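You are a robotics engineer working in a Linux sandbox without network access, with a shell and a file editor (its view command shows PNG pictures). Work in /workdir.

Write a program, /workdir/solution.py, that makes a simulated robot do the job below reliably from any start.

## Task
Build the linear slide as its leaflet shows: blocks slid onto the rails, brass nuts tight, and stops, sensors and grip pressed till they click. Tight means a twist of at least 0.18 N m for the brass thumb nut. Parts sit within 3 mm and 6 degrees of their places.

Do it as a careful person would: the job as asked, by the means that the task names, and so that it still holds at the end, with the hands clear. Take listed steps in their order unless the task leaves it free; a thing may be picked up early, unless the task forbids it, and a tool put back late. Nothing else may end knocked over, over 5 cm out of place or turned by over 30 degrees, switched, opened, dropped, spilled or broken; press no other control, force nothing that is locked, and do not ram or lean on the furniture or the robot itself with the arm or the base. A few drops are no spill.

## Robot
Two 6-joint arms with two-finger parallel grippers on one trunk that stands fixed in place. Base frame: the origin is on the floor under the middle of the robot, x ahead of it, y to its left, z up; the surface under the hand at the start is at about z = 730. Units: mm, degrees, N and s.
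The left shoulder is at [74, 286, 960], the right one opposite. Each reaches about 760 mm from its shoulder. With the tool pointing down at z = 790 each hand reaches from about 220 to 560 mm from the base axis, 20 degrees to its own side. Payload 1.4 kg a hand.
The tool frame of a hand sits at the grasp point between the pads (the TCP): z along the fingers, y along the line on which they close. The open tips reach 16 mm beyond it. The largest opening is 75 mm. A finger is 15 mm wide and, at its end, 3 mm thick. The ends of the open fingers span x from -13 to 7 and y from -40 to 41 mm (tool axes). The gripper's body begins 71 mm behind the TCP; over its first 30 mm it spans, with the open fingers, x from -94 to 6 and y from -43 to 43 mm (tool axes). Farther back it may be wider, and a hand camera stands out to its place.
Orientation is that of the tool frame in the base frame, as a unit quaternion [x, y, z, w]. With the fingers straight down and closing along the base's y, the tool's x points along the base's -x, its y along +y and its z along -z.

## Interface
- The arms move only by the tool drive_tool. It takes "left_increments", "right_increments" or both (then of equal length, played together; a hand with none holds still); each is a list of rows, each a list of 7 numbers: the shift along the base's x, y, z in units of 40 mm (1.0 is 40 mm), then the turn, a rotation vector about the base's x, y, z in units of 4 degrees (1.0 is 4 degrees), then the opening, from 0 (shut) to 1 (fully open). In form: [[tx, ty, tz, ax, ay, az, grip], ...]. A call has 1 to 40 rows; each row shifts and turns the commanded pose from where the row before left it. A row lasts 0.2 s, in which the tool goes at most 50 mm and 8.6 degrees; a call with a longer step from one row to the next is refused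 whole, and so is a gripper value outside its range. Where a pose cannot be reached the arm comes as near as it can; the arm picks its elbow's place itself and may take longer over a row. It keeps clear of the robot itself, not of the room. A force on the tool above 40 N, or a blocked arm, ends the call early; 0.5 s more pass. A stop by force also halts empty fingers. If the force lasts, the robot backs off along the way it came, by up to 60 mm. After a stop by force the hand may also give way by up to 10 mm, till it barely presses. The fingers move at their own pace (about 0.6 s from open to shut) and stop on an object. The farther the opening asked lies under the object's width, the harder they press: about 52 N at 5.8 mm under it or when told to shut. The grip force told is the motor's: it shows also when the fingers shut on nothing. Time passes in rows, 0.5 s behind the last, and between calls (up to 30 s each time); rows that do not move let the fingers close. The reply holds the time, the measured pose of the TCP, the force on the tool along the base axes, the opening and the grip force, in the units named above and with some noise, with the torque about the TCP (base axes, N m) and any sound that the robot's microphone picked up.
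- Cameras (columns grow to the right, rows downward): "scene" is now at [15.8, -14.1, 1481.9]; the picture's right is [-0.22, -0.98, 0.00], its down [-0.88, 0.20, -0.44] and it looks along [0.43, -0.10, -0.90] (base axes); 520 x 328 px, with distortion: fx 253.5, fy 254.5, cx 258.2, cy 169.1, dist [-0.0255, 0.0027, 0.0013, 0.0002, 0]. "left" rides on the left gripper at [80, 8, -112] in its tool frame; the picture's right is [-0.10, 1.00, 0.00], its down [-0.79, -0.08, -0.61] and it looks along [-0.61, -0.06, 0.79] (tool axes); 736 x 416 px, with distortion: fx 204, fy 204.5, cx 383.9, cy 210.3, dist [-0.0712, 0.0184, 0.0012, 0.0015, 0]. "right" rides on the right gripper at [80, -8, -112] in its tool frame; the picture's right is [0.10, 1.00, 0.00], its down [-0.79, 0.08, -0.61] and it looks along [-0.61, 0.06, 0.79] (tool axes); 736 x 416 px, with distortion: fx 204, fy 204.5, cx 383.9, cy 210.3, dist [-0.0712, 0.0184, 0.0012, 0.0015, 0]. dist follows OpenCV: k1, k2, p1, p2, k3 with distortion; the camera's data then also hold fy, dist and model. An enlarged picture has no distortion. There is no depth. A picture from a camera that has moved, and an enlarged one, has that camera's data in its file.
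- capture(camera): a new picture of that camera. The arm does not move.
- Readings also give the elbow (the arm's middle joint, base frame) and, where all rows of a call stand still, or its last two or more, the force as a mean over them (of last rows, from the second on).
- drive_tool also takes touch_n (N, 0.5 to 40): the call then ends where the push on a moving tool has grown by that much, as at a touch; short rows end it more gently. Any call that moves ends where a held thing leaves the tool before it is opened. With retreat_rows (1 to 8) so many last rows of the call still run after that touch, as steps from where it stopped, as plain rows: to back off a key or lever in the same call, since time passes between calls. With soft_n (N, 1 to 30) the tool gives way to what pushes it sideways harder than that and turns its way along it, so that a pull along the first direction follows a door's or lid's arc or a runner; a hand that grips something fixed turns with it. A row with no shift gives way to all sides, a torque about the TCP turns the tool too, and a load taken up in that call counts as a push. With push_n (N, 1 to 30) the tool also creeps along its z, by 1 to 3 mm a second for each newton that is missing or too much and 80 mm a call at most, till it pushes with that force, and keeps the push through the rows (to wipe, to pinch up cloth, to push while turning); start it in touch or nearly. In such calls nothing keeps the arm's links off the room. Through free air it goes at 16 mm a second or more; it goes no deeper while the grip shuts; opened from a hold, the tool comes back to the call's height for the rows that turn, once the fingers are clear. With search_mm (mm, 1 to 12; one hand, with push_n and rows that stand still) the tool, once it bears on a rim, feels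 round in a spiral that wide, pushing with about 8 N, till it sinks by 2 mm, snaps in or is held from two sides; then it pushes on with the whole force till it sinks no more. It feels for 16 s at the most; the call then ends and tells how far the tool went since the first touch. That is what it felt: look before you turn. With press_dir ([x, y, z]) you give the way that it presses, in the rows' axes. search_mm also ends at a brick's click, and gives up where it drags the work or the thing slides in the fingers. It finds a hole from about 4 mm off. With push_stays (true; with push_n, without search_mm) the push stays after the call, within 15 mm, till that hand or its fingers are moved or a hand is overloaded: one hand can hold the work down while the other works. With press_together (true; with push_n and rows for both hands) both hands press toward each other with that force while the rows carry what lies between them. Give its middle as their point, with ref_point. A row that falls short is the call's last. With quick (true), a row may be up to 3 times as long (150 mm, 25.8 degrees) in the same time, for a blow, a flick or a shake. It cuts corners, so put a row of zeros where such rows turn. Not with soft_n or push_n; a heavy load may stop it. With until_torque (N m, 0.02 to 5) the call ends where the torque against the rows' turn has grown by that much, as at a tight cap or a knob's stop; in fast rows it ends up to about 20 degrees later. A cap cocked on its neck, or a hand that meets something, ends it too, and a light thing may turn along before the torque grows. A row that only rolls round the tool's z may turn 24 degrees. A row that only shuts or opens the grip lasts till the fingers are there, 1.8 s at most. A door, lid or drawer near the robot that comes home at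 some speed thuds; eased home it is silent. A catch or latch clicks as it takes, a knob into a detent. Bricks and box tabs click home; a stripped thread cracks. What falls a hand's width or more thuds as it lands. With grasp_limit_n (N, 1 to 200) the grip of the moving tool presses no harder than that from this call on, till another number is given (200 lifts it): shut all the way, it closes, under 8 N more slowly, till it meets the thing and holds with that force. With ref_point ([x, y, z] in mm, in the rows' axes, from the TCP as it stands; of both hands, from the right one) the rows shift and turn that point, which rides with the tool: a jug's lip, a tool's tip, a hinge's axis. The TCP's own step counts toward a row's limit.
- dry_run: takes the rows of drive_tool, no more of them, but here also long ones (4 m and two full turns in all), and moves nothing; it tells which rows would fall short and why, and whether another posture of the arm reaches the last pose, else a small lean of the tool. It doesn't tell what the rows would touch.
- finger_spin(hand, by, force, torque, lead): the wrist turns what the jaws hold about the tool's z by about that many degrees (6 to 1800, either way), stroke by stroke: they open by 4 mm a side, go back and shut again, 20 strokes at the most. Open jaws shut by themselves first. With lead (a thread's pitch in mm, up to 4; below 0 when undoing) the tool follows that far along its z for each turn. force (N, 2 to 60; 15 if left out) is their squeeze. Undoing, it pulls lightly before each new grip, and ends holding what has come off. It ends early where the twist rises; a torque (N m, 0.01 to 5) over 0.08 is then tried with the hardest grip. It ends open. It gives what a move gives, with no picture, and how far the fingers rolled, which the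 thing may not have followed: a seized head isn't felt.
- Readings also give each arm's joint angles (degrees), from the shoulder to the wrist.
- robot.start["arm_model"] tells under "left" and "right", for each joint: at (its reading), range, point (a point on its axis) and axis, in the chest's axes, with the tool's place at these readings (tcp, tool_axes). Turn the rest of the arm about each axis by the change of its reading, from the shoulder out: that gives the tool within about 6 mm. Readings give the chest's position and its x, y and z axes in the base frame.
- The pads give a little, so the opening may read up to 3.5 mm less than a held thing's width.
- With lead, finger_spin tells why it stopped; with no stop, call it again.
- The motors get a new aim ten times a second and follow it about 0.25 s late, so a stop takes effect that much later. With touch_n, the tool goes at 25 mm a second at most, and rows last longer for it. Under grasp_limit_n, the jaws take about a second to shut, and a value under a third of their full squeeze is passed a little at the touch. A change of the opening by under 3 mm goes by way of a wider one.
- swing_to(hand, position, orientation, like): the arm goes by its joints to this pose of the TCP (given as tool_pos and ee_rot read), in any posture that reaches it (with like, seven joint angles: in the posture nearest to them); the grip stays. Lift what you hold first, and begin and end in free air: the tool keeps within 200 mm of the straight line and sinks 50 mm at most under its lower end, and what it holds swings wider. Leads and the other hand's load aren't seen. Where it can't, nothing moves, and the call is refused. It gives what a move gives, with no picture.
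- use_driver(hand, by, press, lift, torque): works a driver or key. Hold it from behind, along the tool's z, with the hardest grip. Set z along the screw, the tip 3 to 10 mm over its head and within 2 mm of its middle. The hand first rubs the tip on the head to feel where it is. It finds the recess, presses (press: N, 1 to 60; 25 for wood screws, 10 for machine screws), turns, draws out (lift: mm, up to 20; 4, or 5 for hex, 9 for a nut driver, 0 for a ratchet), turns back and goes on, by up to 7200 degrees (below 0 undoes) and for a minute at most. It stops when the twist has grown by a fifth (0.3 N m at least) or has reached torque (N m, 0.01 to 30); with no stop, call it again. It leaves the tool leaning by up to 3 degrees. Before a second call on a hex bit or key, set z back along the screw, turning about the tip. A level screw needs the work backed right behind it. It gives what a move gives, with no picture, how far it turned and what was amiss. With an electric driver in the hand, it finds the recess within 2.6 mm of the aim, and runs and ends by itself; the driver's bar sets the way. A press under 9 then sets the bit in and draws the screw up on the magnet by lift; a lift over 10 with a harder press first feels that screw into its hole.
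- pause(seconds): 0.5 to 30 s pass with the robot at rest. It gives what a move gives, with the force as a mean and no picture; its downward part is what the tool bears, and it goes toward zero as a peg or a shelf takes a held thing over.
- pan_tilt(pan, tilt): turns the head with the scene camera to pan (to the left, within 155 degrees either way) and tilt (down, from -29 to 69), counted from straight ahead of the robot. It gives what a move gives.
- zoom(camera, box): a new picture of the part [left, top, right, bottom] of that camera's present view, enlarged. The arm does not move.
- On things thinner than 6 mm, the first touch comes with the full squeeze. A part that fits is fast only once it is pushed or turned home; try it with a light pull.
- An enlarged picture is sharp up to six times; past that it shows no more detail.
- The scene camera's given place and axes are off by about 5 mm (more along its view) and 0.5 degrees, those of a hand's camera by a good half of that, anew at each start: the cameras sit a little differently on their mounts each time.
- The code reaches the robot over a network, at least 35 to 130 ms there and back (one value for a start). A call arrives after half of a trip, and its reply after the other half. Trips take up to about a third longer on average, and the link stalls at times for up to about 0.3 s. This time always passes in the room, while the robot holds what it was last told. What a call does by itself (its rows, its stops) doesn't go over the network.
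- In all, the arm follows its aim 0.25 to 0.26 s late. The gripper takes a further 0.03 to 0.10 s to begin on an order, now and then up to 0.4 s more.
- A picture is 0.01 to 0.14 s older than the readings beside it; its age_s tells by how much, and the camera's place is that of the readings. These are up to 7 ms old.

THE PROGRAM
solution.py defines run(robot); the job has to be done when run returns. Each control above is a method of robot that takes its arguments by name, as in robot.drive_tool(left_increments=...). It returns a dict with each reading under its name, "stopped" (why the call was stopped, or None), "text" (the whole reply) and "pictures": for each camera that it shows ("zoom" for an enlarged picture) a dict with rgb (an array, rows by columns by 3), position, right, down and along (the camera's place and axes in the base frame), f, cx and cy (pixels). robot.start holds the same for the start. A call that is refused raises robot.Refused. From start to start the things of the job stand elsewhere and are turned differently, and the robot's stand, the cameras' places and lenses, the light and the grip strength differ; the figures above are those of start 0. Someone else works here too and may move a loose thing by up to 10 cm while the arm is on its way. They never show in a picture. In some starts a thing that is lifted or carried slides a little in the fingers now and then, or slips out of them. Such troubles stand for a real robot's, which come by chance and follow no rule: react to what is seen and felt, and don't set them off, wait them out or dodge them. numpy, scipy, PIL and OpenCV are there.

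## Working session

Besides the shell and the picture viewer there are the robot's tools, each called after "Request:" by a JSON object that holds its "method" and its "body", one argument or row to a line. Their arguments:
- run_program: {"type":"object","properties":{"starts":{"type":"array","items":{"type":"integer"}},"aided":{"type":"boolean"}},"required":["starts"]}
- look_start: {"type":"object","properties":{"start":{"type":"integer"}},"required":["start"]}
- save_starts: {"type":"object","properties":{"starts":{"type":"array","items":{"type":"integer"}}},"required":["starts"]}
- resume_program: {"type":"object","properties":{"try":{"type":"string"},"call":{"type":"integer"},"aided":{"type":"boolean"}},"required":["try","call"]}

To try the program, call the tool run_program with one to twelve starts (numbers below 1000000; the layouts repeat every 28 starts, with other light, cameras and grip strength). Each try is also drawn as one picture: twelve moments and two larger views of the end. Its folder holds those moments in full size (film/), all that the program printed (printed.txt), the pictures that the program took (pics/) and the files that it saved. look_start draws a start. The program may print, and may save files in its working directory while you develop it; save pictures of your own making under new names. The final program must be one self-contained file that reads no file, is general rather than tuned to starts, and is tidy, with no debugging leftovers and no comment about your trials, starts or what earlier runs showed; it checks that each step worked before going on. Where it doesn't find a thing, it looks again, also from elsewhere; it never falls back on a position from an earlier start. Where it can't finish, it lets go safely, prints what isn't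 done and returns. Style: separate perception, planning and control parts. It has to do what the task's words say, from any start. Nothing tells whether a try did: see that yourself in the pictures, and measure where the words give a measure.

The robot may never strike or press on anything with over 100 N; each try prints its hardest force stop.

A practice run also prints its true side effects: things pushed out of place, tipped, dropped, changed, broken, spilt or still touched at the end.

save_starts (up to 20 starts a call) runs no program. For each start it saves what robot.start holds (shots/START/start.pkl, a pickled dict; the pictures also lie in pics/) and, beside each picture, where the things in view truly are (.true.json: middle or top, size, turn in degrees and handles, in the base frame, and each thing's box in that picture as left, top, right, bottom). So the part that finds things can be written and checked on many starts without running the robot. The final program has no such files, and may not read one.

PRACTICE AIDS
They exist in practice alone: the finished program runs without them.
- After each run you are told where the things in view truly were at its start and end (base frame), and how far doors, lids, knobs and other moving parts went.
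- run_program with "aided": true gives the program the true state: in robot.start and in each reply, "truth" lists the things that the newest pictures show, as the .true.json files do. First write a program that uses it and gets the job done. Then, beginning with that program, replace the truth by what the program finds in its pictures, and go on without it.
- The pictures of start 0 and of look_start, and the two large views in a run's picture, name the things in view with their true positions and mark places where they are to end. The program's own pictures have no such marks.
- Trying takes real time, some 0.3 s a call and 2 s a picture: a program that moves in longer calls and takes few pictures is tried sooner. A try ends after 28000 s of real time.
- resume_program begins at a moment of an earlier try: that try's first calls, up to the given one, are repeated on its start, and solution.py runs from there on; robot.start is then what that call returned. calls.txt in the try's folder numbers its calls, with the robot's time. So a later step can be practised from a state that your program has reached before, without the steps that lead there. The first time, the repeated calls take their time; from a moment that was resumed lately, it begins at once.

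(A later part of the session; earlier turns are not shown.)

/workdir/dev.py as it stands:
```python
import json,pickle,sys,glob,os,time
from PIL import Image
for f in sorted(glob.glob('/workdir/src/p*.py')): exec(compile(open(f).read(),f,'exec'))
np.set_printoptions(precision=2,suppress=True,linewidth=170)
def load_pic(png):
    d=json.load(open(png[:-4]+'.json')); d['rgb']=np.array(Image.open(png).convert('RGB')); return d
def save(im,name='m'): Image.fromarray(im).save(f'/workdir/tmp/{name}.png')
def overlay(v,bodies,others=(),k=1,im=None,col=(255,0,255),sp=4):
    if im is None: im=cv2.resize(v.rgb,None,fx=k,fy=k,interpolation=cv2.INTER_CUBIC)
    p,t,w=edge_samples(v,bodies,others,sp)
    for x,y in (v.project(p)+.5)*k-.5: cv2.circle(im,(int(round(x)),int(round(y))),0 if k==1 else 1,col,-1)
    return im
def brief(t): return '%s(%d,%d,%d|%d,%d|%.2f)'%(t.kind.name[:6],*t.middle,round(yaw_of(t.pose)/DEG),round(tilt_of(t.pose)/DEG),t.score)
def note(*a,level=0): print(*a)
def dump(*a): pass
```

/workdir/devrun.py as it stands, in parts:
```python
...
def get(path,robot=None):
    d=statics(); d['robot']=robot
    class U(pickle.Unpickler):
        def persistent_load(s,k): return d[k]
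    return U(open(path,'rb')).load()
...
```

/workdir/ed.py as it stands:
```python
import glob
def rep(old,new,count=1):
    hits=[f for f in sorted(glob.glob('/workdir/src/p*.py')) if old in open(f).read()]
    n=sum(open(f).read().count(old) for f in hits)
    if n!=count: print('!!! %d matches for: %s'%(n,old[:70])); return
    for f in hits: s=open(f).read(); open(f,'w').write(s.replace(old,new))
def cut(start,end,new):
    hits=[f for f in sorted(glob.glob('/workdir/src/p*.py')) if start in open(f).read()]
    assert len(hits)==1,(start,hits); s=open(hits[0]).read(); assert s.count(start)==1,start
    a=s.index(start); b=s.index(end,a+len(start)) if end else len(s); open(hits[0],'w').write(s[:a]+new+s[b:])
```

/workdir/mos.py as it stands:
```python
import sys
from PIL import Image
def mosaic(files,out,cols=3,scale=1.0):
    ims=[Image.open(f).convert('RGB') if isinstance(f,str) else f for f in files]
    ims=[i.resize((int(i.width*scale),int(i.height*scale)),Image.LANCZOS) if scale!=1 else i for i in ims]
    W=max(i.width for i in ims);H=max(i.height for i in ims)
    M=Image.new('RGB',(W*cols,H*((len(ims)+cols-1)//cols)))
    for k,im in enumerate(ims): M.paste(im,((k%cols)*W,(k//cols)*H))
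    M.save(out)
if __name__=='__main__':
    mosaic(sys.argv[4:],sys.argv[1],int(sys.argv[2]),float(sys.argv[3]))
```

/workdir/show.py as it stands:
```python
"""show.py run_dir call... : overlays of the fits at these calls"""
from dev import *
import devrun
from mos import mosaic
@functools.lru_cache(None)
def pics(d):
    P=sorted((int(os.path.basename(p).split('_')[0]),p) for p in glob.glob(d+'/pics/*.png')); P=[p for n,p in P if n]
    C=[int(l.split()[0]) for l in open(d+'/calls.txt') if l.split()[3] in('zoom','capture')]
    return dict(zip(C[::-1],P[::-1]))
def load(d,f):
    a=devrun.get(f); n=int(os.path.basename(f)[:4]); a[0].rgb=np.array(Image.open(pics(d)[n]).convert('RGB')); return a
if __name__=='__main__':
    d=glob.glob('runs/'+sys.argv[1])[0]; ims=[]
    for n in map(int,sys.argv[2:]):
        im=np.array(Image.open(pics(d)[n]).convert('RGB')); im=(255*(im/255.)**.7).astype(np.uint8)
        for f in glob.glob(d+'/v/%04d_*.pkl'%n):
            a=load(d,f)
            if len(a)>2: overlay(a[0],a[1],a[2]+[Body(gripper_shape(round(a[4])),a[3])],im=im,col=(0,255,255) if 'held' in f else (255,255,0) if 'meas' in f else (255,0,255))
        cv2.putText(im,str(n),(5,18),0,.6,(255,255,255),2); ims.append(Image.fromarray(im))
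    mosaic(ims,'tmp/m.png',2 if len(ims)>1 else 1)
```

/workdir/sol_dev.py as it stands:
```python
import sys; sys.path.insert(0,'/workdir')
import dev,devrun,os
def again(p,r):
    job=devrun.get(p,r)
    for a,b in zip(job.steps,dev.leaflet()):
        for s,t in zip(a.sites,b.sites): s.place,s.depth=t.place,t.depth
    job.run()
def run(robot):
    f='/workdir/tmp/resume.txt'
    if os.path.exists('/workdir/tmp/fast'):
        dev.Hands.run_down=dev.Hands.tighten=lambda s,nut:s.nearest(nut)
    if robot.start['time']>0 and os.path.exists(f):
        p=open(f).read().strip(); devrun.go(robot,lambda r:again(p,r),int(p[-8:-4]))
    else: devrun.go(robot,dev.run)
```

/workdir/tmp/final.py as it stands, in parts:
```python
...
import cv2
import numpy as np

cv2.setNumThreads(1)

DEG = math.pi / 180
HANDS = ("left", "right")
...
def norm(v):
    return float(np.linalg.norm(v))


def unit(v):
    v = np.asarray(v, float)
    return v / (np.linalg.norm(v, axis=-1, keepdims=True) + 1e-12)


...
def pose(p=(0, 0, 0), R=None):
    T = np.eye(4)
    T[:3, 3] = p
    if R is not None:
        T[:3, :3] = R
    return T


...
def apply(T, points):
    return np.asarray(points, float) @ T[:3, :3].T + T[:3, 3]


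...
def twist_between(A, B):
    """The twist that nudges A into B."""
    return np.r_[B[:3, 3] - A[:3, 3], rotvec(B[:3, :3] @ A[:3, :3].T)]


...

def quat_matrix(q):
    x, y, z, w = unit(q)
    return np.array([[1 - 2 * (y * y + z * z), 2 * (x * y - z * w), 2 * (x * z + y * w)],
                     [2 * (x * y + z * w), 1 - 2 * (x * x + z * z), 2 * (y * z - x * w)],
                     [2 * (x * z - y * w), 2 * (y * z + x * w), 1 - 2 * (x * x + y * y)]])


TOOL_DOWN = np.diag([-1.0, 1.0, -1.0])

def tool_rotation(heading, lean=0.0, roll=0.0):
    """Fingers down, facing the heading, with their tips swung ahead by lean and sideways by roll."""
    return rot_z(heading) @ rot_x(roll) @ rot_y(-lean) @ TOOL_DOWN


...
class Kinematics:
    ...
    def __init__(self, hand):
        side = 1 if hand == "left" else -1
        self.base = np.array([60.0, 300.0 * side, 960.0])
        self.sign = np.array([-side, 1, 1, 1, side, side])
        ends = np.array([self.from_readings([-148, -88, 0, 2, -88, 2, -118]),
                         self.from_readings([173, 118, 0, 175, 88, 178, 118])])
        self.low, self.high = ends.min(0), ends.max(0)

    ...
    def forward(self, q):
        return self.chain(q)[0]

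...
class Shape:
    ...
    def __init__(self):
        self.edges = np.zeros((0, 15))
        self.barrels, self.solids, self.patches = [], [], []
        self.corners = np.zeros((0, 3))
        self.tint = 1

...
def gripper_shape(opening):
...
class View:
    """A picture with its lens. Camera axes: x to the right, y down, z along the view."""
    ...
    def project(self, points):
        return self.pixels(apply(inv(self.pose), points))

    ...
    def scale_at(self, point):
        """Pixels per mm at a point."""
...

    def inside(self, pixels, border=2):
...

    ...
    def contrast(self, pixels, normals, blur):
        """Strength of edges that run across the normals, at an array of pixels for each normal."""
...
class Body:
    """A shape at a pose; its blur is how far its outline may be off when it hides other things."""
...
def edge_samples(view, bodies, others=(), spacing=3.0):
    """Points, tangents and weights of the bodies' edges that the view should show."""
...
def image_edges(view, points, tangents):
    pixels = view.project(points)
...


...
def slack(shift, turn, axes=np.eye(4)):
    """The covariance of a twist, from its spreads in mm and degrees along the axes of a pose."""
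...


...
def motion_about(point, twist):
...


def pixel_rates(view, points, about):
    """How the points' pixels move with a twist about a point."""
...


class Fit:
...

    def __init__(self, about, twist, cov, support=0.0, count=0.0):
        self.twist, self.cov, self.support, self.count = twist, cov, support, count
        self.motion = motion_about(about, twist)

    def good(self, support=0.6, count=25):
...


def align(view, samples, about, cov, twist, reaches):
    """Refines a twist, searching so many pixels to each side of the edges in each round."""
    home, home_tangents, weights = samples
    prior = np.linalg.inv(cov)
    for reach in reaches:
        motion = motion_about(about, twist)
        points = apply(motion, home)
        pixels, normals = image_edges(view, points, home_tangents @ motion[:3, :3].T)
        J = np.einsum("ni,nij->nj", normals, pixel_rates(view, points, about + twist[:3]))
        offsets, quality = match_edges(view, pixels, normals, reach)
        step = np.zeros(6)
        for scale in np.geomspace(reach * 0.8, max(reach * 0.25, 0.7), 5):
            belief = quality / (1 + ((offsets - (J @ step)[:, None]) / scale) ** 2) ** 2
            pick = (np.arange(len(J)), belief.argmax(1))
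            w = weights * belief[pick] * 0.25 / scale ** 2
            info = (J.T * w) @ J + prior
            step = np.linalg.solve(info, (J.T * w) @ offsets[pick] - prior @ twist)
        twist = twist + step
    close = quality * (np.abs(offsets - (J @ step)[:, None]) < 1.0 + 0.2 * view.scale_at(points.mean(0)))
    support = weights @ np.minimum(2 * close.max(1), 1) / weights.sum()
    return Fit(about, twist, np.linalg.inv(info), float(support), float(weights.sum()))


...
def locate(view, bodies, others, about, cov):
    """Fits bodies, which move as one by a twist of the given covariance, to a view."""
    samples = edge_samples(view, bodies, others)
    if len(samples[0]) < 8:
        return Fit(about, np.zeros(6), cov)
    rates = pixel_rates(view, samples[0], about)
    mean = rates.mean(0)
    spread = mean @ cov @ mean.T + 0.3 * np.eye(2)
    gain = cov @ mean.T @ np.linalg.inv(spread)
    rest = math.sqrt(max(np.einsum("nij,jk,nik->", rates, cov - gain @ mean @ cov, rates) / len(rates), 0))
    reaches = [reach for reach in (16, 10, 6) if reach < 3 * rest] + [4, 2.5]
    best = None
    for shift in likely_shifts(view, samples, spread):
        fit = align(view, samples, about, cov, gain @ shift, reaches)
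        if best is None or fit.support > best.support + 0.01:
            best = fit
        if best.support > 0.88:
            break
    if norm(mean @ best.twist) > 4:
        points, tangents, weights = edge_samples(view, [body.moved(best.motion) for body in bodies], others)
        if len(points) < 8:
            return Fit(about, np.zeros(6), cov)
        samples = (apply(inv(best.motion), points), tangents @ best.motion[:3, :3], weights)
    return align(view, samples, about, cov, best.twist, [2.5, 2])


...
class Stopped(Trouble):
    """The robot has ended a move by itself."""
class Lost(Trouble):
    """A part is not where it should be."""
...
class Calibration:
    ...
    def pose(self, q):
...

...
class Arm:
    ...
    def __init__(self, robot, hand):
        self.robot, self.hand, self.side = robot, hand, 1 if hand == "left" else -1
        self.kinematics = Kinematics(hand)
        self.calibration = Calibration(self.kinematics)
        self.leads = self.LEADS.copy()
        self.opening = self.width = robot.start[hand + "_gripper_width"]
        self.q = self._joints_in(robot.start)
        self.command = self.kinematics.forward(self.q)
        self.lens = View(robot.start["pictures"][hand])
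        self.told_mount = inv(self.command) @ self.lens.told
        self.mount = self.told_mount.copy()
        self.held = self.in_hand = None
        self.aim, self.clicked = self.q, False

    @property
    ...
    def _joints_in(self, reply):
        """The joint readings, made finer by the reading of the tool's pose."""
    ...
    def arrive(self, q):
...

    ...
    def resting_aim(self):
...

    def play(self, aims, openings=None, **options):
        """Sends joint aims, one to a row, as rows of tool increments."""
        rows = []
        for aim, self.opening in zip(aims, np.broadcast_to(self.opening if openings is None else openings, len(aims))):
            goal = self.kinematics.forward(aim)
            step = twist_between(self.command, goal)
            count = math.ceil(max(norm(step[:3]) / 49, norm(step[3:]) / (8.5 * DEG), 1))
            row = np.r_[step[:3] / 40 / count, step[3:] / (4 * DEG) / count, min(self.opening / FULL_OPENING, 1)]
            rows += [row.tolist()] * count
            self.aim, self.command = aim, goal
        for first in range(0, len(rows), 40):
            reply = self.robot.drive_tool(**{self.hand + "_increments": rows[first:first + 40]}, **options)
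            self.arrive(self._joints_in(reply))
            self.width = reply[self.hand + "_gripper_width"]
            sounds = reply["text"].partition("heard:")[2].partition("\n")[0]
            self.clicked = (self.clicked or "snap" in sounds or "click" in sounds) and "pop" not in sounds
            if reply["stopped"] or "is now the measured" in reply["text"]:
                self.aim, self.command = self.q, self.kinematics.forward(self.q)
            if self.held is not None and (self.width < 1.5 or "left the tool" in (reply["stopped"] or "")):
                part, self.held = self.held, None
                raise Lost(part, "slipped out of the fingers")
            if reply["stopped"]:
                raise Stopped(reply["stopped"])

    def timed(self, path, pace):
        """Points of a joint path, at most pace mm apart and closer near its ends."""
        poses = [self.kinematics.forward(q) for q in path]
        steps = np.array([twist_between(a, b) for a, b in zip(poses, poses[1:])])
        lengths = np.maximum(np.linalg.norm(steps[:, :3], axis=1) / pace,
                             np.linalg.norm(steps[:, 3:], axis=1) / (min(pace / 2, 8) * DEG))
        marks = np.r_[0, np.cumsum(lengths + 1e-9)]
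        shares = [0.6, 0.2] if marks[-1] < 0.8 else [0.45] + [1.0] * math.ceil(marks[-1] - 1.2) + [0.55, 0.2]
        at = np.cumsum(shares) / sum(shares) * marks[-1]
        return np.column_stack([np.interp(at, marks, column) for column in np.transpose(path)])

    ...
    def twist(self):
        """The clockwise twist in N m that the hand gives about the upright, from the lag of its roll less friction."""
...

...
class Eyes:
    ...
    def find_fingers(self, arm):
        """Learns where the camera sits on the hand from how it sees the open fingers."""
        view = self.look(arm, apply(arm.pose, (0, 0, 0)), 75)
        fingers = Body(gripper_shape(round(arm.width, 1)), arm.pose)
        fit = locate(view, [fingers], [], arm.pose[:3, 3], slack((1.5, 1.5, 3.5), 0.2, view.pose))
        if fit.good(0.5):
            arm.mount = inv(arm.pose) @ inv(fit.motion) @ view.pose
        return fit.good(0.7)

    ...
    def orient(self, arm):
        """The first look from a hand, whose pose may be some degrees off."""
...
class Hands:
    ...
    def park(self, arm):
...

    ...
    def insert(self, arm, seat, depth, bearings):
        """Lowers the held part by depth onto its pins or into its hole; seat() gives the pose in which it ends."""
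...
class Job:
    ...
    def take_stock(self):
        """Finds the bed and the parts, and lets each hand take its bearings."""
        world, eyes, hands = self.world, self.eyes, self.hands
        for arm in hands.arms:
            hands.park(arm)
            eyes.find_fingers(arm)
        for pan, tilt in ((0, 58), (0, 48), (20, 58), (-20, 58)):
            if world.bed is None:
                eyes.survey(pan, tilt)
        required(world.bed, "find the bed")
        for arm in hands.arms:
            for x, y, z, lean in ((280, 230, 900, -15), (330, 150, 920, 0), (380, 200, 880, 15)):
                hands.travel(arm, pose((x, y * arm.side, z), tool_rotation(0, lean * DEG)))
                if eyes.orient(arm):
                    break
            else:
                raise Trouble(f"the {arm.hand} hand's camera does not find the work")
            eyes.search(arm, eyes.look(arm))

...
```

View /workdir/tmp/m.png

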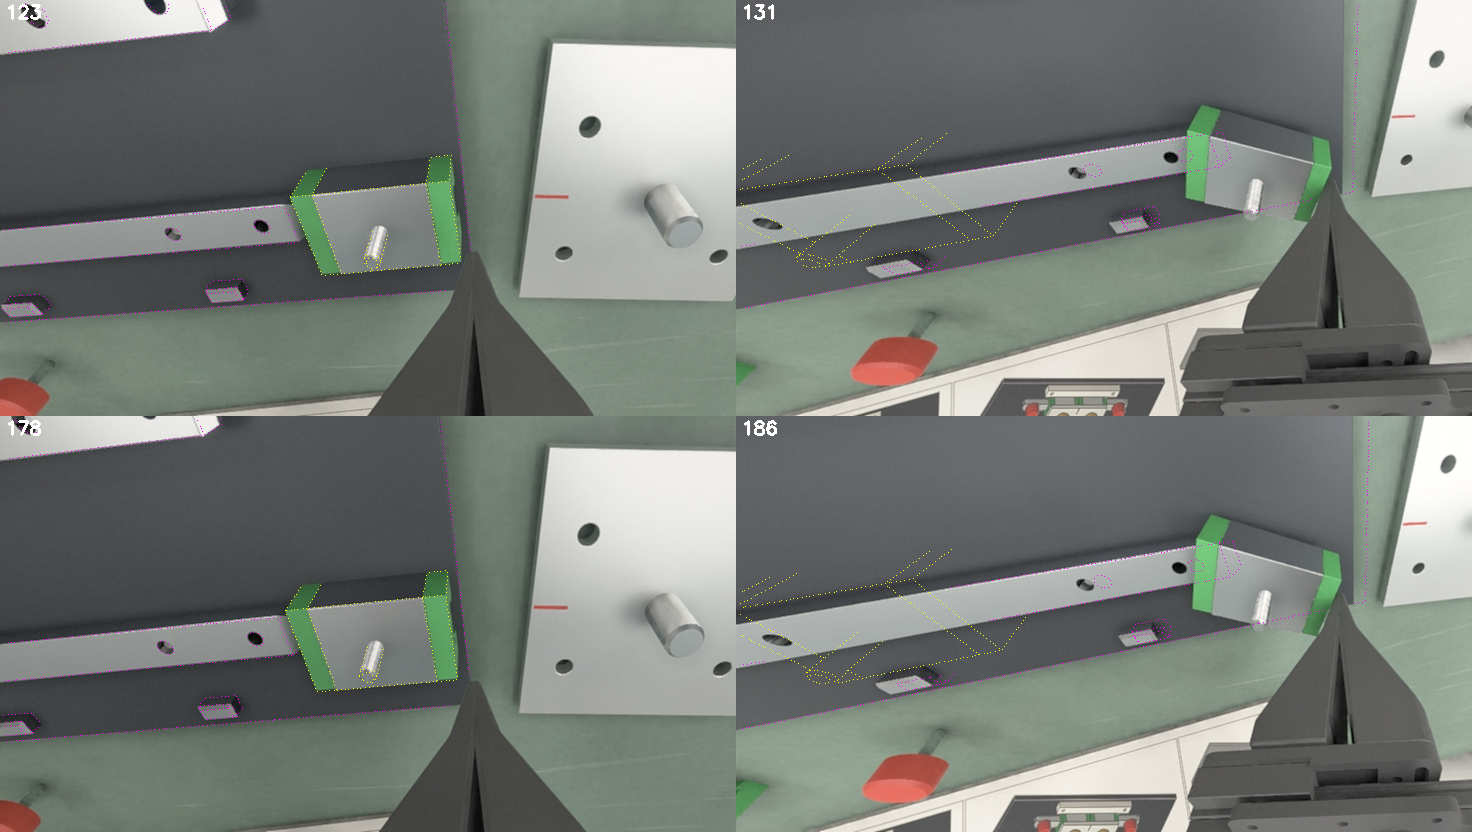

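Request:
{"method": "run_program", "body": {
  "starts": [2]
}}

```text
start 2: the program ran to its end; ended at 58 s after 34 calls; force stops 0; side effects: none; picture: runs/020_start2/film.png
truly, at the start (base frame, mm): slide bed middle [455.0, -22.0, 742.0], turned -90.0 degrees; slide rail middle [299.0, 40.0, 737.0], turned -86.0 degrees; slide rail middle [254.0, 23.0, 737.0], turned -94.0 degrees; runner block middle [582.0, -175.0, 751.0], turned 94.0 degrees; runner block middle [534.0, -275.0, 751.0], turned -10.0 degrees; runner block middle [651.0, -352.0, 751.0], turned 141.0 degrees; runner block middle [446.0, -349.0, 751.0], turned -95.0 degrees; slide table middle [477.0, 258.0, 748.0], turned -175.0 degrees; white scale bar middle [346.0, 261.0, 737.0], turned -88.0 degrees; brass thumb nut middle [233.0, -147.0, 737.0], turned -141.0 degrees; red end stop middle [606.0, -112.0, 749.0], turned -149.0 degrees; brass thumb nut middle [433.0, -288.0, 737.0], turned -101.0 degrees; red end stop middle [305.0, -167.0, 749.0], turned 138.0 degrees; brass thumb nut middle [316.0, -353.0, 737.0], turned -174.0 degrees; red end stop middle [283.0, -230.0, 749.0], turned -145.0 degrees; brass thumb nut middle [525.0, -378.0, 737.0], turned -163.0 degrees
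truly, at the end (base frame, mm): slide bed middle [455.0, -22.0, 742.0], turned -90.0 degrees; slide rail middle [299.0, 40.0, 737.0], turned -86.0 degrees; slide rail middle [254.0, 23.0, 737.0], turned -94.0 degrees; runner block middle [582.0, -175.0, 751.0], turned 94.0 degrees; runner block middle [534.0, -275.0, 751.0], turned -10.0 degrees; runner block middle [651.0, -352.0, 751.0], turned 141.0 degrees; runner block middle [446.0, -349.0, 751.0], turned -95.0 degrees; slide table middle [477.0, 258.0, 748.0], turned -175.0 degrees; white scale bar middle [346.0, 261.0, 737.0], turned -88.0 degrees; brass thumb nut middle [233.0, -147.0, 737.0], turned -141.0 degrees; red end stop middle [606.0, -112.0, 749.0], turned -149.0 degrees; brass thumb nut middle [433.0, -288.0, 737.0], turned -101.0 degrees; red end stop middle [305.0, -167.0, 749.0], turned 138.0 degrees; brass thumb nut middle [316.0, -353.0, 737.0], turned -174.0 degrees; red end stop middle [283.0, -230.0, 749.0], turned -145.0 degrees; brass thumb nut middle [525.0, -378.0, 737.0], turned -163.0 degrees
base [-0.02  0.19 -0.3   0.27 -0.   -0.01]
base [ 0.02  0.05 -0.15  0.09  0.11  0.06]
desync [-0.25 -1.02  4.01 -2.93 -1.09  0.56]
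every row is in reach ['stopped', 'text', 'every row is in reach', 'pictures']
pause [-0.2  -1.29  4.6  -3.01 -0.95  0.46]
time: 24.1 [ 0.08 -0.1   0.12  0.02  0.1   0.04] 0.9000000000000021
swing [-0.06  0.03 -0.05 -0.14  0.11  0.17]
time: 29.5 [ 0.02 -0.09  0.12  0.59 -0.01 -0.  ] 0.8999999999999986
swing [-0.11 -0.03  0.11 -0.31  0.15 -0.04]
time: 34.9 / right joints allow a turn about the tool's z of: [100.0, -140.0]
soft [-0.4  -1.98  5.33 -3.28 -0.93  0.65]
time: 40.9 / right joints allow a turn about the tool's z of: [90.0, -140.0]
touch [ 0.43 -1.18  1.1  -1.01  0.53  0.68]
time: 45.5 [ 0.05 -0.14  0.18 -0.1   0.12  0.08] 0.8999999999999986
time: 51.0 / right hand out of reach, approached as far as the arm can: row 6 (row 6: the arm would meet the robot's body; short by 10.0 mm and 0.0 degrees) / right joints allow a turn about the tool's z of: [170.0, 0.0] None [218.9, -96.5, 835.0]
time: 51.9 [-0.1   0.06 -0.04 -0.   -0.09 -0.13] 0.8999999999999986
swing at body [-0.19  0.09 -0.2   0.01  0.19  0.11]
calls 34 sim 58 real 21
```

```bash
cd /workdir && cp sol_dev.py solution.py; export OMP_NUM_THREADS=1; cat > c8.py <<'E'
from show import *
# best views of rail ends
C=[]
for d in ['runs/019_start4','runs/015_start2','runs/019_start3','runs/019_start0']:
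  for f in sorted(glob.glob(d+'/v/*_see.pkl')):
    try: a=devrun.get(f)
    except Exception as e: continue
    v=a[0]
    for t in a[1]+a[2]:
        if getattr(t,'kind',None) is RAIL:
            for s in (-1,1):
                p=apply(t.pose,(s*100,0,7)); px=v.project(p); e=unit(apply(inv(t.pose),v.pose[:3,3])-(s*100,0,7))
                if v.inside(px,40) and (p-v.pose[:3,3])@v.pose[:3,2]>30 and e[0]*s>-0.1: C.append((v.scale_at(p)*(1-e[2]**2),d,f,px,e))
C.sort(key=lambda c:-c[0]); ims=[]; used=[]
for sc,d,f,px,e in C:
    if any(norm(np.abs(e)-np.abs(u))<.1 for u in used): continue
    used.append(e); im=load(d,f)[0].rgb; x,y=px.astype(int); print(f,sc,e)
    ims.append(Image.fromarray((255*(im/255.)**.6).astype(np.uint8)).crop((x-45,y-45,x+45,y+45)).resize((360,360),Image.BICUBIC))
    if len(ims)==8: break
mosaic(ims,'tmp/m.png',4)
E
python c8.py
```

```text
runs/019_start4/v/0317_see.pkl 3.7749919859625525 [-0.88 -0.34  0.34]
runs/019_start4/v/0315_see.pkl 3.285501382295596 [-0.83 -0.29  0.48]
runs/019_start4/v/0252_see.pkl 2.4329455057073566 [-0.66 -0.7   0.27]
runs/015_start2/v/0369_see.pkl 2.2694224144221686 [ 0.71 -0.39  0.58]
runs/015_start2/v/0369_see.pkl 2.2623539184318897 [ 0.57 -0.68  0.46]
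runs/019_start4/v/0212_see.pkl 2.257067169862707 [-0.68 -0.64  0.36]
runs/019_start4/v/0107_see.pkl 1.9232135349749275 [-0.05 -0.78  0.62]
runs/015_start2/v/0364_see.pkl 1.9111184492154112 [ 0.53 -0.64  0.56]
```

View /workdir/tmp/m.png

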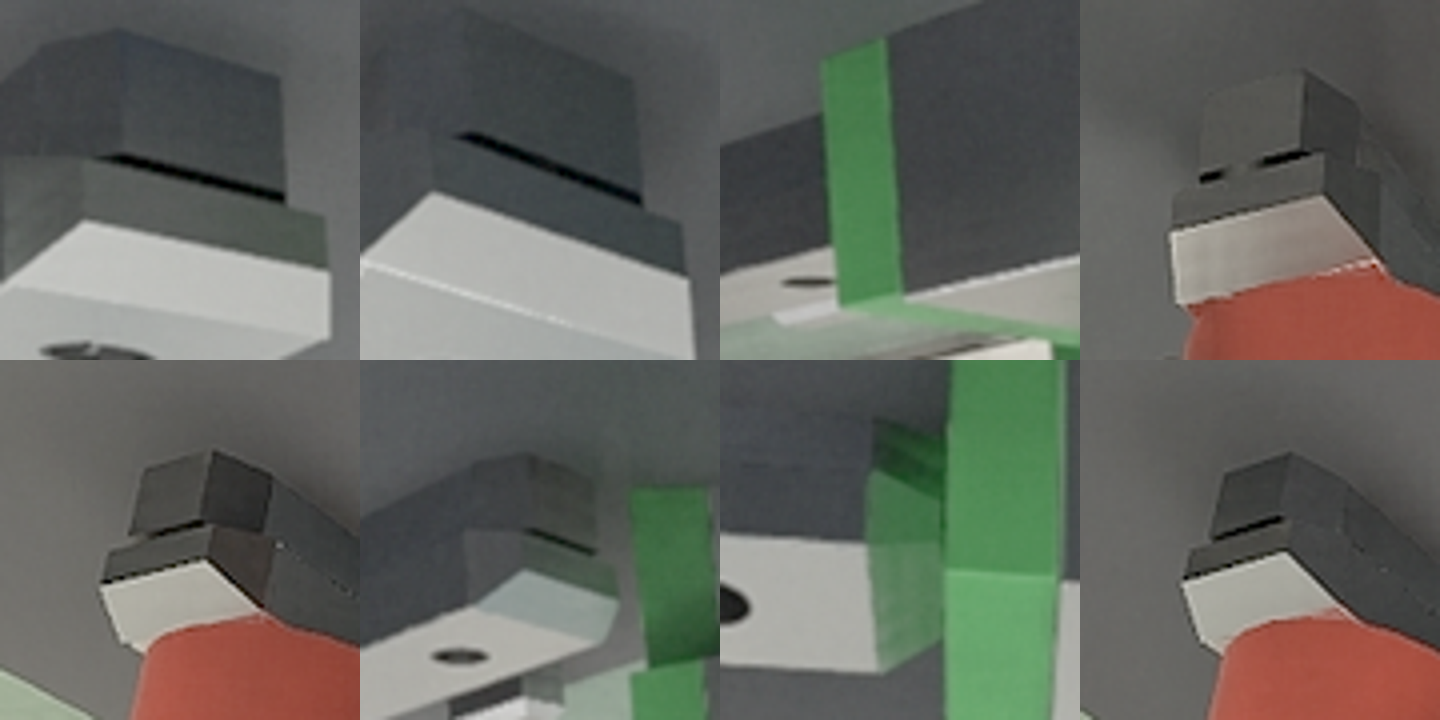

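```bash
cd /workdir && ./L 019_start4 64 120 "closed|held|offer|TROUBLE|settle|search" | cut -c1-120 | head -50; ./L 019_start4 120 640 "closed|held" | cut -c1-120 | head -24
```

```text
67 81 settle [0.41 -0.84 0.9] 1
72 86 settle [-0.34 0.23 0.3] 4
75 89 settle [0.74 0.07 1.1] 2
76 90 closed 4.80 5.60
78 93 TROUBLE the block slipped out of the fingers
80 95 search left ['block(483,-97,741|21,0|0.93)']
82 97 TROUBLE the block is not where it was seen
84 99 search left ['block(457,-147,741|21,0|0.90)']
91 109 settle [0.79 -0.82 6.4] 4
97 115 settle [-0.4 -0.93 2.8] 4
101 119 settle [-0.52 -0.1 0.25] 3
102 121 closed 4.80 5.60
105 127 held block 0.93 241 [1.83 -0.0 0.9] [0.1 0.1 -0.3]
107 129 held block 0.92 226 [0.04 0.0 -0.1] [-0.2 -0.9 -0.2]
107 129 offer [0.06 2.23 -0.9] [0.1 0.5 -0.0] across 2.23
108 130 offer [-0.1 2.35 -1.28] [0.2 0.5 0.0] across 2.34
109 131 offer [-0.05 2.35 -1.3] [0.2 0.6 0.0] across 2.36
110 132 offer [-0.83 2.37 -1.4] [0.2 0.8 0.0] across 2.27
111 134 offer [-1.4 2.38 -3.65] [0.2 1.0 0.0] across 2.20
112 135 offer [-3.59 2.28 -3.7] [0.2 1.5 0.1] across 2.62
113 136 offer [-3.43 0.92 -3.6] [-0.1 1.4 0.2] across 1.71
114 137 offer [-2.27 -0.83 -3.2] [-0.5 1.2 -0.0] across 1.18
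115 139 offer [-2.01 1.06 -2.9] [-0.0 1.1 0.2] across 0.99
116 140 offer [-1.86 0.69 -2.8] [-0.1 1.1 0.1] across 0.63
117 141 offer [-1.49 0.85 -2.6] [-0.0 1.1 -0.0] across 0.68
118 142 offer [-1.55 0.75 -2.6] [-0.0 1.1 -0.0] across 0.60
156 191 closed 4.80 5.60
159 195 held block 0.92 267 [0.53 -0.0 -0.0] [0.3 0.3 0.1]
161 196 held block 0.96 251 [-0.15 -0.0 0.3] [0.1 -0.3 0.0]
207 264 closed 4.80 5.60
210 271 held block 0.89 231 [0.98 -0.1 0.4] [2.0 -0.0 1.5]
212 273 held block 0.55 171 [-0.38 -0.0 0.3] [0.9 1.3 1.3]
212 273 held block 0.60 171 [1.48 0.0 -2.9] [2.5 1.9 2.9]
213 273 held block 0.53 101 [0.15 -0.1 0.2] [0.4 1.3 0.5]
213 273 held block 0.58 101 [0.31 -0.7 -0.1] [0.1 2. 1.1]
247 330 closed 4.80 5.60
250 338 held block 0.93 213 [1.63 -0.0 -0.0] [-0.3 0.9 -0.2]
252 340 held block 0.97 142 [0.07 0. -0.0] [0.1 -0.1 0.0]
284 391 closed 55.80 56
287 395 held block 0.93 258 [0.68 0. 0.0] [0.2 -0.0 -0.1]
312 440 closed 4.80 5.60
315 448 held block 0.92 205 [0.72 -0.0 0.5] [0.4 0.5 0.5]
317 450 held block 0.85 74 [-0.01 -0.1 -0.3] [0.0 -0.5 -0.1]
333 471 STOPPED stopped in row 4 (left hand): the held thing left the tool; the commanded pose is now the measured one [
333 471 TROUBLE stopped in row 4 (left hand): the held thing left the tool; the commanded pose is now the measured one
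406 597 closed 4.80 5.60
409 600 held block 0.95 270 [-0.06 -0.1 -0.8] [0.2 -0.1 1.3]
411 602 held block 0.91 247 [0.05 -0.0 -0.0] [0.6 0.5 1.8]
```

```bash
cd /workdir && awk -F'[| ]' '$2>=21 && $2<=63' runs/019_start3/log.txt | grep -E "trim|follow" | cut -c3-250 | sed -E 's/ +/ /g; s/ q \[.*//; s/([0-9]\.[0-9][0-9])[0-9]*/\1/g' | head -42
```

```text
21 29 follow l run [-92.84 23.96 17.32 -56.73 -19.49 -23.12] miss [ 0.21 -0.08 -0.1 -0.13 0.07 -0.1 ] lead [-0.45 1.3 1. -0.96 -0.78 -0.84]
23 30 follow l run [ 0. 3.86 0.25 -4.12 0.3 -0.22] miss [-0.11 0.07 -0.6 0.13 0.14 0.25] lead [-0.02 1.29 0.99 -0.98 0.64 -0.85]
24 32 trim l [ 0. 0. 0. -0.77 -0.02 0.22] [ 0.11 0.08 0.02 -0.11 -0.03 -0.09] [-0.11 0. 0. 0. 0. 0. ]
26 33 follow l run [ 0. 2.02 -0.17 -1.66 0.12 0.11] miss [-0.03 0.06 0.01 0.19 -0.02 -0.01] lead [-0.02 1.31 -1.1 -0.94 0.67 0.88]
27 34 trim l [0. 0. 0. 0.26 0.06 0.04] [ 0.03 0.06 0.02 -0.07 -0.12 0.13] [-0.03 0. -0.96 0. 0. 0. ]
30 38 follow l run [ 0. -3.85 -1.11 4.96 0. 0. ] miss [ 0.01 -0.03 -0.2 -0.03 0.02 0.01] lead [-0.02 -1.76 -1.1 0.88 -0.05 0.04]
31 40 follow l run [ 15.54 28.39 -55.37 34.94 -3.81 -17.6 ] miss [-0.23 0.03 0.58 -0.6 -0.19 -0.34] lead [ 0.39 1.33 -1.1 0.88 -0.76 -0.79]
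33 42 follow l run [ 0.36 2.48 -0.52 -2.2 -0.3 -1.07] miss [-0.04 -0.1 0.8 -0.71 -0.03 -0.03] lead [ 0.36 1.33 -1.03 -0.92 -0.79 -0.84]
35 43 trim l [ 0. 0. 0. -0.25 0.08 0.1 ] [ 0.09 0.05 0.18 0.66 -0.04 -0.19] [ 0. 0. -0.47 -0.46 0. 0. ]
36 44 trim l [0. 0.58 0. 0. 0. 0. ] [ 0.07 0.47 0.04 -0.06 -0.02 0.07] [ 0. 0. 0. -0.64 0. 0. ]
37 46 trim l [0. 0.51 0. 0. 0. 0. ] [ 0.09 -0.28 0.05 -0.06 0. -0.01] [ 0. 0.47 0. -0.07 -0.03 0. ]
38 47 trim l [ 0. 0. 0. 0.77 -0.01 -0.02] [ 0.03 0.14 -0.18 0.56 0. -0.02] [0. 0. 0. 0. 0. 0.]
39 48 trim l [ 0. 0. 0. 0.5 -0. -0.02] [ 0.01 -0.03 0.01 -0.17 0.02 0.02] [ 0. 0. -0.18 0.54 0. 0. ]
40 50 follow l run [0. 0.79 0. 0. 0. 0. ] miss [ 0.02 0.62 -0.29 0.19 -0.01 -0.03] lead [-0.04 1.3 0.05 -0.17 -0.07 0.01]
41 51 follow l run [ 0. 0.88 0.98 -1.85 0. 0. ] miss [-0.04 0.95 0.76 -1.66 0.05 0.03] lead [-0.04 1.3 0.93 -1.1 -0.07 0.01]
42 52 trim l [ 0. 0. 0. -0.24 0.03 0.01] [ 0.01 -0.01 0. -0.23 0.03 0.01] [-0.04 0. 0. -1.65 0. 0. ]
43 54 trim l [ 0. 0. 0. -0.38 -0.41 0.08] [ 0.05 0. -0.02 -0.3 -0.38 -0.03] [-0.03 0. 0. -1.88 0. 0. ]
44 55 trim l [ 0. 0. 0. -0.02 0.5 -0.13] [-0.06 -0. -0. -0.03 0.41 0.08] [ 0. 0. 0. -2.17 0. 0. ]
45 56 trim l [ 0. 0. 0. -0.43 0.12 0.04] [ 0.05 0.03 -0.05 -0.39 0.11 -0.04] [-0.04 0. 0. -2.18 0.41 0. ]
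46 57 trim l [ 0. 0. 0. 0.09 -0.17 0.04] [-0.02 -0.03 0.07 -0.14 -0.08 0.11] [0. 0. 0. 0. 0. 0.]
47 58 trim l [ 0. 0. 0. -0.58 -0.8 0.19] [ 0.01 0.04 -0.06 -0.45 -0.72 0.02] [-0. 0. 0. 0. -0.07 0. ]
48 59 trim l [ 0. 0. 0. 0.04 0.93 -0.18] [-0.09 -0.02 0.06 -0.08 0.83 0.02] [0. 0. 0. 0. 0. 0.]
50 61 follow l run [ 0. -0.67 -1.05 1.72 0. 0. ] miss [-0.01 -0.51 -0.3 -0.01 0.11 -0.17] lead [-0.04 -1.76 -0.83 0.75 -0.07 0.01]
51 63 follow l run [ 0. -2.45 1.12 -0.69 0. 0. ] miss [ 0.05 -0.5 0.19 0.11 -0.01 -0.01] lead [-0.04 -1.76 0.93 -1.1 -0.07 0.01]
53 64 follow l run [ 0.19 1.03 0. -1.48 -0.13 0. ] miss [-0.01 0.68 0.22 0.44 0.09 -0.05] lead [ 0.35 1.3 0.05 -1.1 -0.79 0.01]
55 65 follow l run [ 0. 1.01 -0.35 0.91 0.16 0. ] miss [ 0.11 0.52 -0.3 0.2 -0. -0.04] lead [-0.04 1.47 -0.83 0.78 0.67 0.01]
56 66 trim l [0. 0.76 0. 0. 0. 0. ] [ 0.06 -0.48 -0. -0.08 0.08 -0.02] [ 0. 0.52 -1.18 0. 0. -0.04]
57 68 trim l [-0. -0.48 -0. -0. -0. -0. ] [ 0.06 -0.28 -0.03 0.06 -0.01 0.01] [ 0. 0. -0.02 -0.18 0. -0.03]
58 69 trim l [-0. -0.43 -0. -0. -0. -0. ] [ 0.02 -0.36 -0.02 0.01 -0.01 -0. ] [ 0. -0.28 -0.03 0. -0.01 0. ]
59 70 trim l [-0. -0.41 -0. -0. -0. -0. ] [-0.02 0.1 -0.06 0.05 0.02 0. ] [ 0. -0.64 -0.02 0. -0.01 -0. ]
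60 71 trim l [ 0. 0. 0. -0.06 0.3 -0.03] [ 0.03 -0.09 -0.01 0.51 0.22 -0.03] [-0.02 -2.13 -0.05 0. 0. 0. ]
61 72 trim l [ 0. 0. 0. 0.45 0.24 -0.03] [-0.01 0. -0.02 0.12 0.12 -0.03] [ 0. -0.09 -0. 0. 0.22 0. ]
62 74 trim l [ 0. 0. 0. 0.18 0.14 -0.03] [ 0.04 -0.01 0.01 -0.2 -0.04 -0.03] [-0.01 0. -0.03 0.1 0.33 0. ]
63 75 trim l [ 0. 0. 0. -0.18 -0.01 -0.03] [-0.04 -0.04 0.09 -0.18 0.06 -0.04] [ 0. -0.01 0. 0. 0. 0. ]
```

```bash
cd /workdir && grep -hE "pushed| block \[| down " runs/015_start2/log.txt runs/014_*/log.txt runs/013_*/log.txt 2>/dev/null| cut -c3-100 | sed -E 's/ +/ /g' | awk '/down|pushed/{print; n=0; next} n++<1{print}' | head -40; grep -E "pushed" runs/019_start4/log.txt
```

```text
92 116 SITE block [-28.2 36. 16. ]
111 149 down [ 0.07 -0.14 1.71]
116 162 block [-131.76 35.32 14.46] -0.21
119 169 pushed [ 0.77 -5.56 -0.46] tip z 17.65
120 169 block [-34.16 36.61 15.75] -0.18
148 209 down [1.16 0.33 1.03]
152 216 block [134.67 36.31 13.72] 0.06
156 225 pushed [0.93 5.91 0.28] tip z 20.10
157 225 block [33.54 36.32 15.51] -0.96
183 259 down [1.07 0.42 1.72]
188 272 block [-131.65 -35.3 14.51] -0.62
191 279 pushed [ 0.38 -6.43 -0.51] tip z 18.04
192 279 block [-35.91 -35.1 15.58] 0.09
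224 322 down [-0.56 -0.08 0.42]
228 327 block [133.6 -36.49 14.1 ] -0.05
232 336 pushed [ 0.92 105.34 -0.1 ] tip z 23.68
233 336 block [120.41 -35.36 15.65] -0.11
241 349 pushed [-0.04 9.47 0.34] tip z 18.78
242 349 block [ 38.89 -34.98 15.25] -0.07
138 192 down [0.28 0.21 1.72]
141 195 block [-134.12 35.92 12.74] -0.12
147 213 pushed [-0.28 -3.52 -1.31] tip z 19.31
150 216 block [-33.06 36.27 15.45] 0.84
178 259 down [0.83 0.43 0.33]
181 262 block [133.48 35.73 12.07] 0.01
187 278 pushed [-0.64 5.94 -0.72] tip z 19.37
190 281 block [34.32 35.83 14.49] -0.03
211 312 down [-0.12 0.2 1.4 ]
214 316 block [-133.91 -35.88 13.4 ] -0.60
220 333 pushed [ 0.42 -5.53 -1.52] tip z 17.56
223 337 block [-34.58 -35.93 16.06] 0.22
240 363 down [0.93 0.34 1.25]
243 366 block [133.15 -34.83 14.5 ] 0.03
248 377 pushed [-0.27 8.79 0.19] tip z 17.46
251 380 block [ 37.34 -35.21 15.12] 0.01
509 746 down [-1.65 -5.98 -0.12]
127 157 down [ 7.5 -7.32 0.1 ]
0|130 162  pushed [-0.46 54.5  -0.78] tip z 24.70
0|134 165 TROUBLE the block did not go where it was pushed
0|185 231  pushed [ 1.12 54.71 -0.79] tip z 26.06
0|189 234 TROUBLE the block did not go where it was pushed
0|383 568  pushed [ -1.09 -16.77   0.01] tip z 12.69
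0|426 625  pushed [ 0.1  52.71 -0.75] tip z 33.11
0|430 628 TROUBLE the block did not go where it was pushed
```

```bash
cd /workdir && cat > /tmp/e.py <<'E'
import sys; sys.path.insert(0,'/workdir')
from ed import *
# --- resync
rep('''TOOL_DOWN = np.diag''','''def quaternion(T):
    return Rotation.from_matrix(T[:3, :3]).as_quat()


TOOL_DOWN = np.diag''')
rep('''import numpy as np

cv2''','''import numpy as np
from scipy.linalg import eigh
from scipy.spatial.transform import Rotation

cv2''')
cut('def quat_matrix(q):','def quaternion','''def quat_matrix(q):
    return Rotation.from_quat(q).as_matrix()


''')
cut('    def play(self, aims','    def timed','''    def _take_in(self, reply):
        self.arrive(self._joints_in(reply))
        self.width, self.readings = reply[self.hand + "_gripper_width"], reply[self.hand + "_joint angles"]
        sounds = reply["text"].partition("heard:")[2].partition("\\n")[0]
        self.clicked = (self.clicked or "snap" in sounds or "click" in sounds) and "pop" not in sounds
        sounds and note("HEARD", sounds)  # dev
        self.astray = bool(reply["stopped"]) or any(cue in reply["text"] for cue in ("out of reach", "the measured"))

    def _aim_anew(self):
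        """A move that was cut short leaves the robot's aim unknown, so it is set afresh to where the arm rests."""
        self.aim = self.resting_aim()
        self.command = self.kinematics.forward(self.aim)
        with contextlib.suppress(self.robot.Refused):
            self._take_in(self.robot.swing_to(hand=self.hand, position=self.command[:3, 3].tolist(),
                                              orientation=quaternion(self.command).tolist(), like=list(self.readings)))
        note("RESYNC", not self.astray)  # dev

    def play(self, aims, openings=None, **options):
        """Sends joint aims, one to a row, as rows of tool increments."""
        rows = []
        for aim, self.opening in zip(aims, np.broadcast_to(self.opening if openings is None else openings, len(aims))):
            goal = self.kinematics.forward(aim)
            step = twist_between(self.command, goal)
            count = math.ceil(max(norm(step[:3]) / 49, norm(step[3:]) / (8.5 * DEG), 1))
            row = np.r_[step[:3] / 40 / count, step[3:] / (4 * DEG) / count, min(self.opening / FULL_OPENING, 1)]
            rows += [row.tolist()] * count
            self.aim, self.command = aim, goal
        for first in range(0, len(rows), 40):
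            was_astray, lost = self.astray, None
            reply = self.robot.drive_tool(**{self.hand + "_increments": rows[first:first + 40]}, **options)
            self._take_in(reply)
            stop = reply["stopped"] or (self.astray and f"the {self.hand} arm fell short")
            if self.held is not None and (self.width < 1.5 or "left the tool" in (stop or "")):
                lost, self.held = self.held, None
            self.astray |= was_astray
            if self.astray:
                self._aim_anew()
            if lost is not None:
                raise Lost(lost, "slipped out of the fingers")
            if stop:
                raise Stopped(stop)

''')
rep('''        self.aim, self.clicked = self.q, False
''','''        self.aim, self.readings = self.q, robot.start[hand + "_joint angles"]
        self.clicked = self.astray = False
''')
# --- robust locate
rep('''    def __init__(self, about, twist, cov, support=0.0, count=0.0):
        self.twist, self.cov, self.support, self.count = twist, cov, support, count
        self.motion = motion_about(about, twist)
''','''    def __init__(self, about, twist, cov, weights=np.zeros(0), found=np.zeros(0)):
        self.twist, self.cov, self.motion, self.found = twist, cov, motion_about(about, twist), found
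        self.count = float(weights.sum())
        self.support = float(weights @ found) / max(self.count, 1)
''')
rep('''    support = weights @ np.minimum(2 * close.max(1), 1) / weights.sum()
    return Fit(about, twist, np.linalg.inv(info), float(support), float(weights.sum()))
''','''    return Fit(about, twist, np.linalg.inv(info), weights, np.minimum(2 * close.max(1), 1))


def rival_twists(view, samples, about, cov, fit):
    """Twists that may do better than a fit: they leave the edges that it has found in place, and move the others."""
    points, weights, root = apply(fit.motion, samples[0]), samples[2], np.linalg.cholesky(cov)
    pixels, normals = image_edges(view, points, samples[1] @ fit.motion[:3, :3].T)
    rates = pixel_rates(view, points, about + fit.twist[:3]) @ root
    J = np.einsum("ni,nij->nj", normals, rates)
    kept, missed = weights * fit.found, weights * (1.001 - fit.found)
    for _ in range(3):
        ways = eigh((J.T * missed) @ J, (J.T * kept) @ J + 3 * np.eye(6))[1]
        kept = weights * fit.found / (1 + (J @ unit(ways[:, -1]) / 0.5) ** 2)
    for way in unit(ways.T[:-3:-1]):
        speed = math.sqrt(missed @ (J @ way) ** 2 / missed.sum())
        amounts = np.linspace(-5.5, 5.5, 2 * int(min(4 * speed, 40)) + 3)
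        moved = pixels[:, None] + (rates @ way)[:, None] * amounts[:, None]
        score = (missed + 0.3 * kept) @ np.minimum(view.contrast(moved, normals, 1.3), 8)
        best = amounts[np.argmax(score * (np.abs(amounts) * speed > 2))]
        if abs(best) * speed > 2:
            yield fit.twist + root @ way * best


def improved(view, samples, about, cov, fit):
    """Frees a fit that has stuck with only some of its edges in place."""
    for _ in range(3):
        twists = rival_twists(view, samples, about, cov, fit) if 0.3 < fit.support < 0.94 else ()
        best = max((align(view, samples, about, cov, twist, [6, 4, 2.5, 2]) for twist in twists),
                   key=lambda rival: rival.support, default=fit)
        if best.support < fit.support + 0.025:
            break
        fit = best
    return fit
''')
rep('''    return align(view, samples, about, cov, best.twist, [2.5, 2])''','''    return improved(view, samples, about, cov, align(view, samples, about, cov, best.twist, [2.5, 2]))''')
rep('slack((1.5, 1.5, 3.5), 0.2, view.pose))','slack((2.5, 2.5, 5), 0.2, view.pose))')
rep('''        if fit.good(0.5):
            arm.mount = inv(arm.pose) @ inv(fit.motion) @ view.pose
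        return fit.good(0.7)''','''        if fit.good(0.7):
            arm.mount = inv(arm.pose) @ inv(fit.motion) @ view.pose
        return fit.good(0.85)''')
rep('''        for arm in hands.arms:
            hands.park(arm)
            eyes.find_fingers(arm)
''','''        for arm in hands.arms:
            hands.park(arm)
        unsure = [arm for arm in hands.arms if not eyes.find_fingers(arm)]
''')
rep('''tool_rotation(0, lean * DEG)))
                if eyes.orient(arm):''','''tool_rotation(0, lean * DEG)))
                if arm in unsure and eyes.find_fingers(arm):
                    unsure.remove(arm)
                if eyes.orient(arm):''')
E
python /tmp/e.py; cat > c9.py <<'E'
"""refit stored views: how often does the rescue change things"""
from show import *
d=glob.glob('runs/'+sys.argv[1])[0]; lo,hi=int(sys.argv[2]),int(sys.argv[3]); t0=time.time(); n=0
for f in sorted(glob.glob(d+'/v/0*.pkl')):
    if not lo<=int(os.path.basename(f)[:4])<=hi or 'survey' in f: continue
    v,things,others,T,w=load(d,f); others=others+[Body(gripper_shape(round(w)),T,1.5)]
    about=np.mean([t.middle for t in things],0); cov=slack(1.5,0.5)
    s=edge_samples(v,things,others)
    if len(s[0])<8: continue
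    a=align(v,s,about,cov,np.zeros(6),[2.5,2]); t=time.time(); b=improved(v,s,about,cov,a); n+=1
    if b is not a or a.support<.8: print(os.path.basename(f)[:-4],things[0].kind.name,'%.2f -> %.2f'%(a.support,b.support),b.twist[:3],b.twist[3:]/DEG,'%.2fs'%(time.time()-t))
print(n)
E
export OMP_NUM_THREADS=1; python c9.py 019_start3 0 80; python c9.py 019_start4 120 190; python - <<'E'
from dev import *
d='runs/019_start3/pics/'
class R: start=pickle.load(open('shots/3/start.pkl','rb'))
arm=Arm(R,'left'); v=View(load_pic(d+'002_zoom.png')); T=v.told@inv(arm.told_mount)
f=locate(v,[Body(gripper_shape(75.0),T)],[],T[:3,3],slack((2.5,2.5,5),.2,v.pose)); print(f.support,T[:3,:3].T@f.twist[:3])
E
```

```text
0032_held rail 0.72 -> 0.72 [-0.26 -0.07 -0.13] [-0.03 -0.01 -0.17] 0.03s
0032_see bed 0.72 -> 0.91 [0.   3.17 0.12] [-0.2  -0.04  0.05] 0.05s
0034_held rail 0.75 -> 0.75 [-0.03  0.03 -0.01] [-0.02 -0.01 -0.02] 0.02s
0034_see bed 0.72 -> 0.90 [0.04 3.15 0.1 ] [-0.16 -0.01  0.07] 0.04s
0049_see bed 0.75 -> 0.90 [-0.03  3.12  0.12] [-0.08 -0.07  0.02] 0.04s
0052_held rail 0.74 -> 0.74 [-0.02 -0.07  0.01] [-0.01  0.   -0.01] 0.02s
0052_see bed 0.81 -> 0.91 [-0.01  2.13  0.15] [-0.14 -0.05  0.03] 0.04s
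0054_held rail 0.72 -> 0.72 [ 0.01 -0.01  0.03] [-0.   -0.    0.01] 0.02s
0054_see bed 0.79 -> 0.92 [0.01 2.15 0.14] [-0.15 -0.06  0.05] 0.04s
0073_held rail 0.77 -> 0.77 [ 0.01 -0.09 -0.01] [0.   0.   0.01] 0.02s
0073_see bed 0.77 -> 0.91 [0.03 2.28 0.09] [-0.08 -0.01  0.05] 0.04s
0076_held rail 0.74 -> 0.74 [ 0.    0.02 -0.  ] [-0. -0.  0.] 0.02s
0078_held rail 0.74 -> 0.74 [-0.   -0.07  0.01] [ 0.   -0.   -0.01] 0.02s
21
0123_see bed 0.92 -> 0.95 [-0.02 -0.09  0.38] [0.15 0.28 0.08] 0.04s
0131_measure block 0.25 -> 0.25 [ 0.09 -0.3  -0.26] [-0.06  0.13  0.02] 0.00s
0131_see bed 0.63 -> 0.87 [-0.06 -5.6   0.09] [-0.15  0.02 -0.11] 0.05s
0134_measure block 0.25 -> 0.25 [-0.06  0.02  0.14] [ 0.01 -0.03 -0.06] 0.00s
0186_measure block 0.26 -> 0.26 [ 0.08 -0.29 -0.25] [-0.    0.06 -0.  ] 0.00s
0186_see bed 0.62 -> 0.87 [-0.09 -6.42  0.09] [-0.2  -0.   -0.15] 0.06s
0189_measure block 0.27 -> 0.27 [-0.02  0.1   0.08] [ 0.05 -0.05 -0.  ] 0.00s
19
0.9784615384615385 [ 4.64  0.36 -6.1 ]
```

```bash
cd /workdir && export OMP_NUM_THREADS=1; python - <<'E'
from show import *
d='runs/019_start3'
for f in ('0034_held','0028_see'):
    v,things,others,T,w=load(d,d+'/v/%s.pkl'%f); others=others+[Body(gripper_shape(round(w)),T,1.5)]
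    about=things[0].middle; s=edge_samples(v,things,others)
    for sd in (1.5,3):
        cov=slack(sd,.5); a=align(v,s,about,cov,np.zeros(6),[2.5,2])
        for t in rival_twists(v,s,about,cov,a):
            b=align(v,s,about,cov,t,[6,4,2.5,2]); print(f,sd,t[:3],t[3:]/DEG,'%.2f %.2f'%(a.support,b.support),b.twist[:3])
E
```

```text
0034_held 1.5 [0.11 5.82 0.94] [-0.74 -0.01  0.09] 0.75 0.74 [-0.02  0.06  0.07]
0034_held 1.5 [0.51 2.17 3.43] [ 0.99 -0.71 -0.06] 0.75 0.75 [-0.03  0.03 -0.02]
0034_held 3 [0.13 5.98 1.05] [-0.67 -0.04  0.08] 0.75 0.85 [0.09 5.53 0.74]
0034_held 3 [0.53 2.16 3.52] [ 0.96 -0.69 -0.06] 0.75 0.75 [-0.03  0.03 -0.02]
0028_see 1.5 [-0.08  5.63  0.72] [-0.89 -0.01  0.06] 0.80 0.80 [ 0.   -0.13  0.12]
0028_see 1.5 [-0.27 -1.8  -3.23] [ 0.15  0.48 -0.04] 0.80 0.80 [ 0.   -0.08  0.12]
0028_see 3 [-0.07  5.41  0.81] [-0.78 -0.04  0.06] 0.80 0.88 [-0.06  5.39  0.77]
0028_see 3 [-0.29 -1.95 -3.55] [ 0.16  0.52 -0.03] 0.80 0.80 [ 0.   -0.16  0.12]
```

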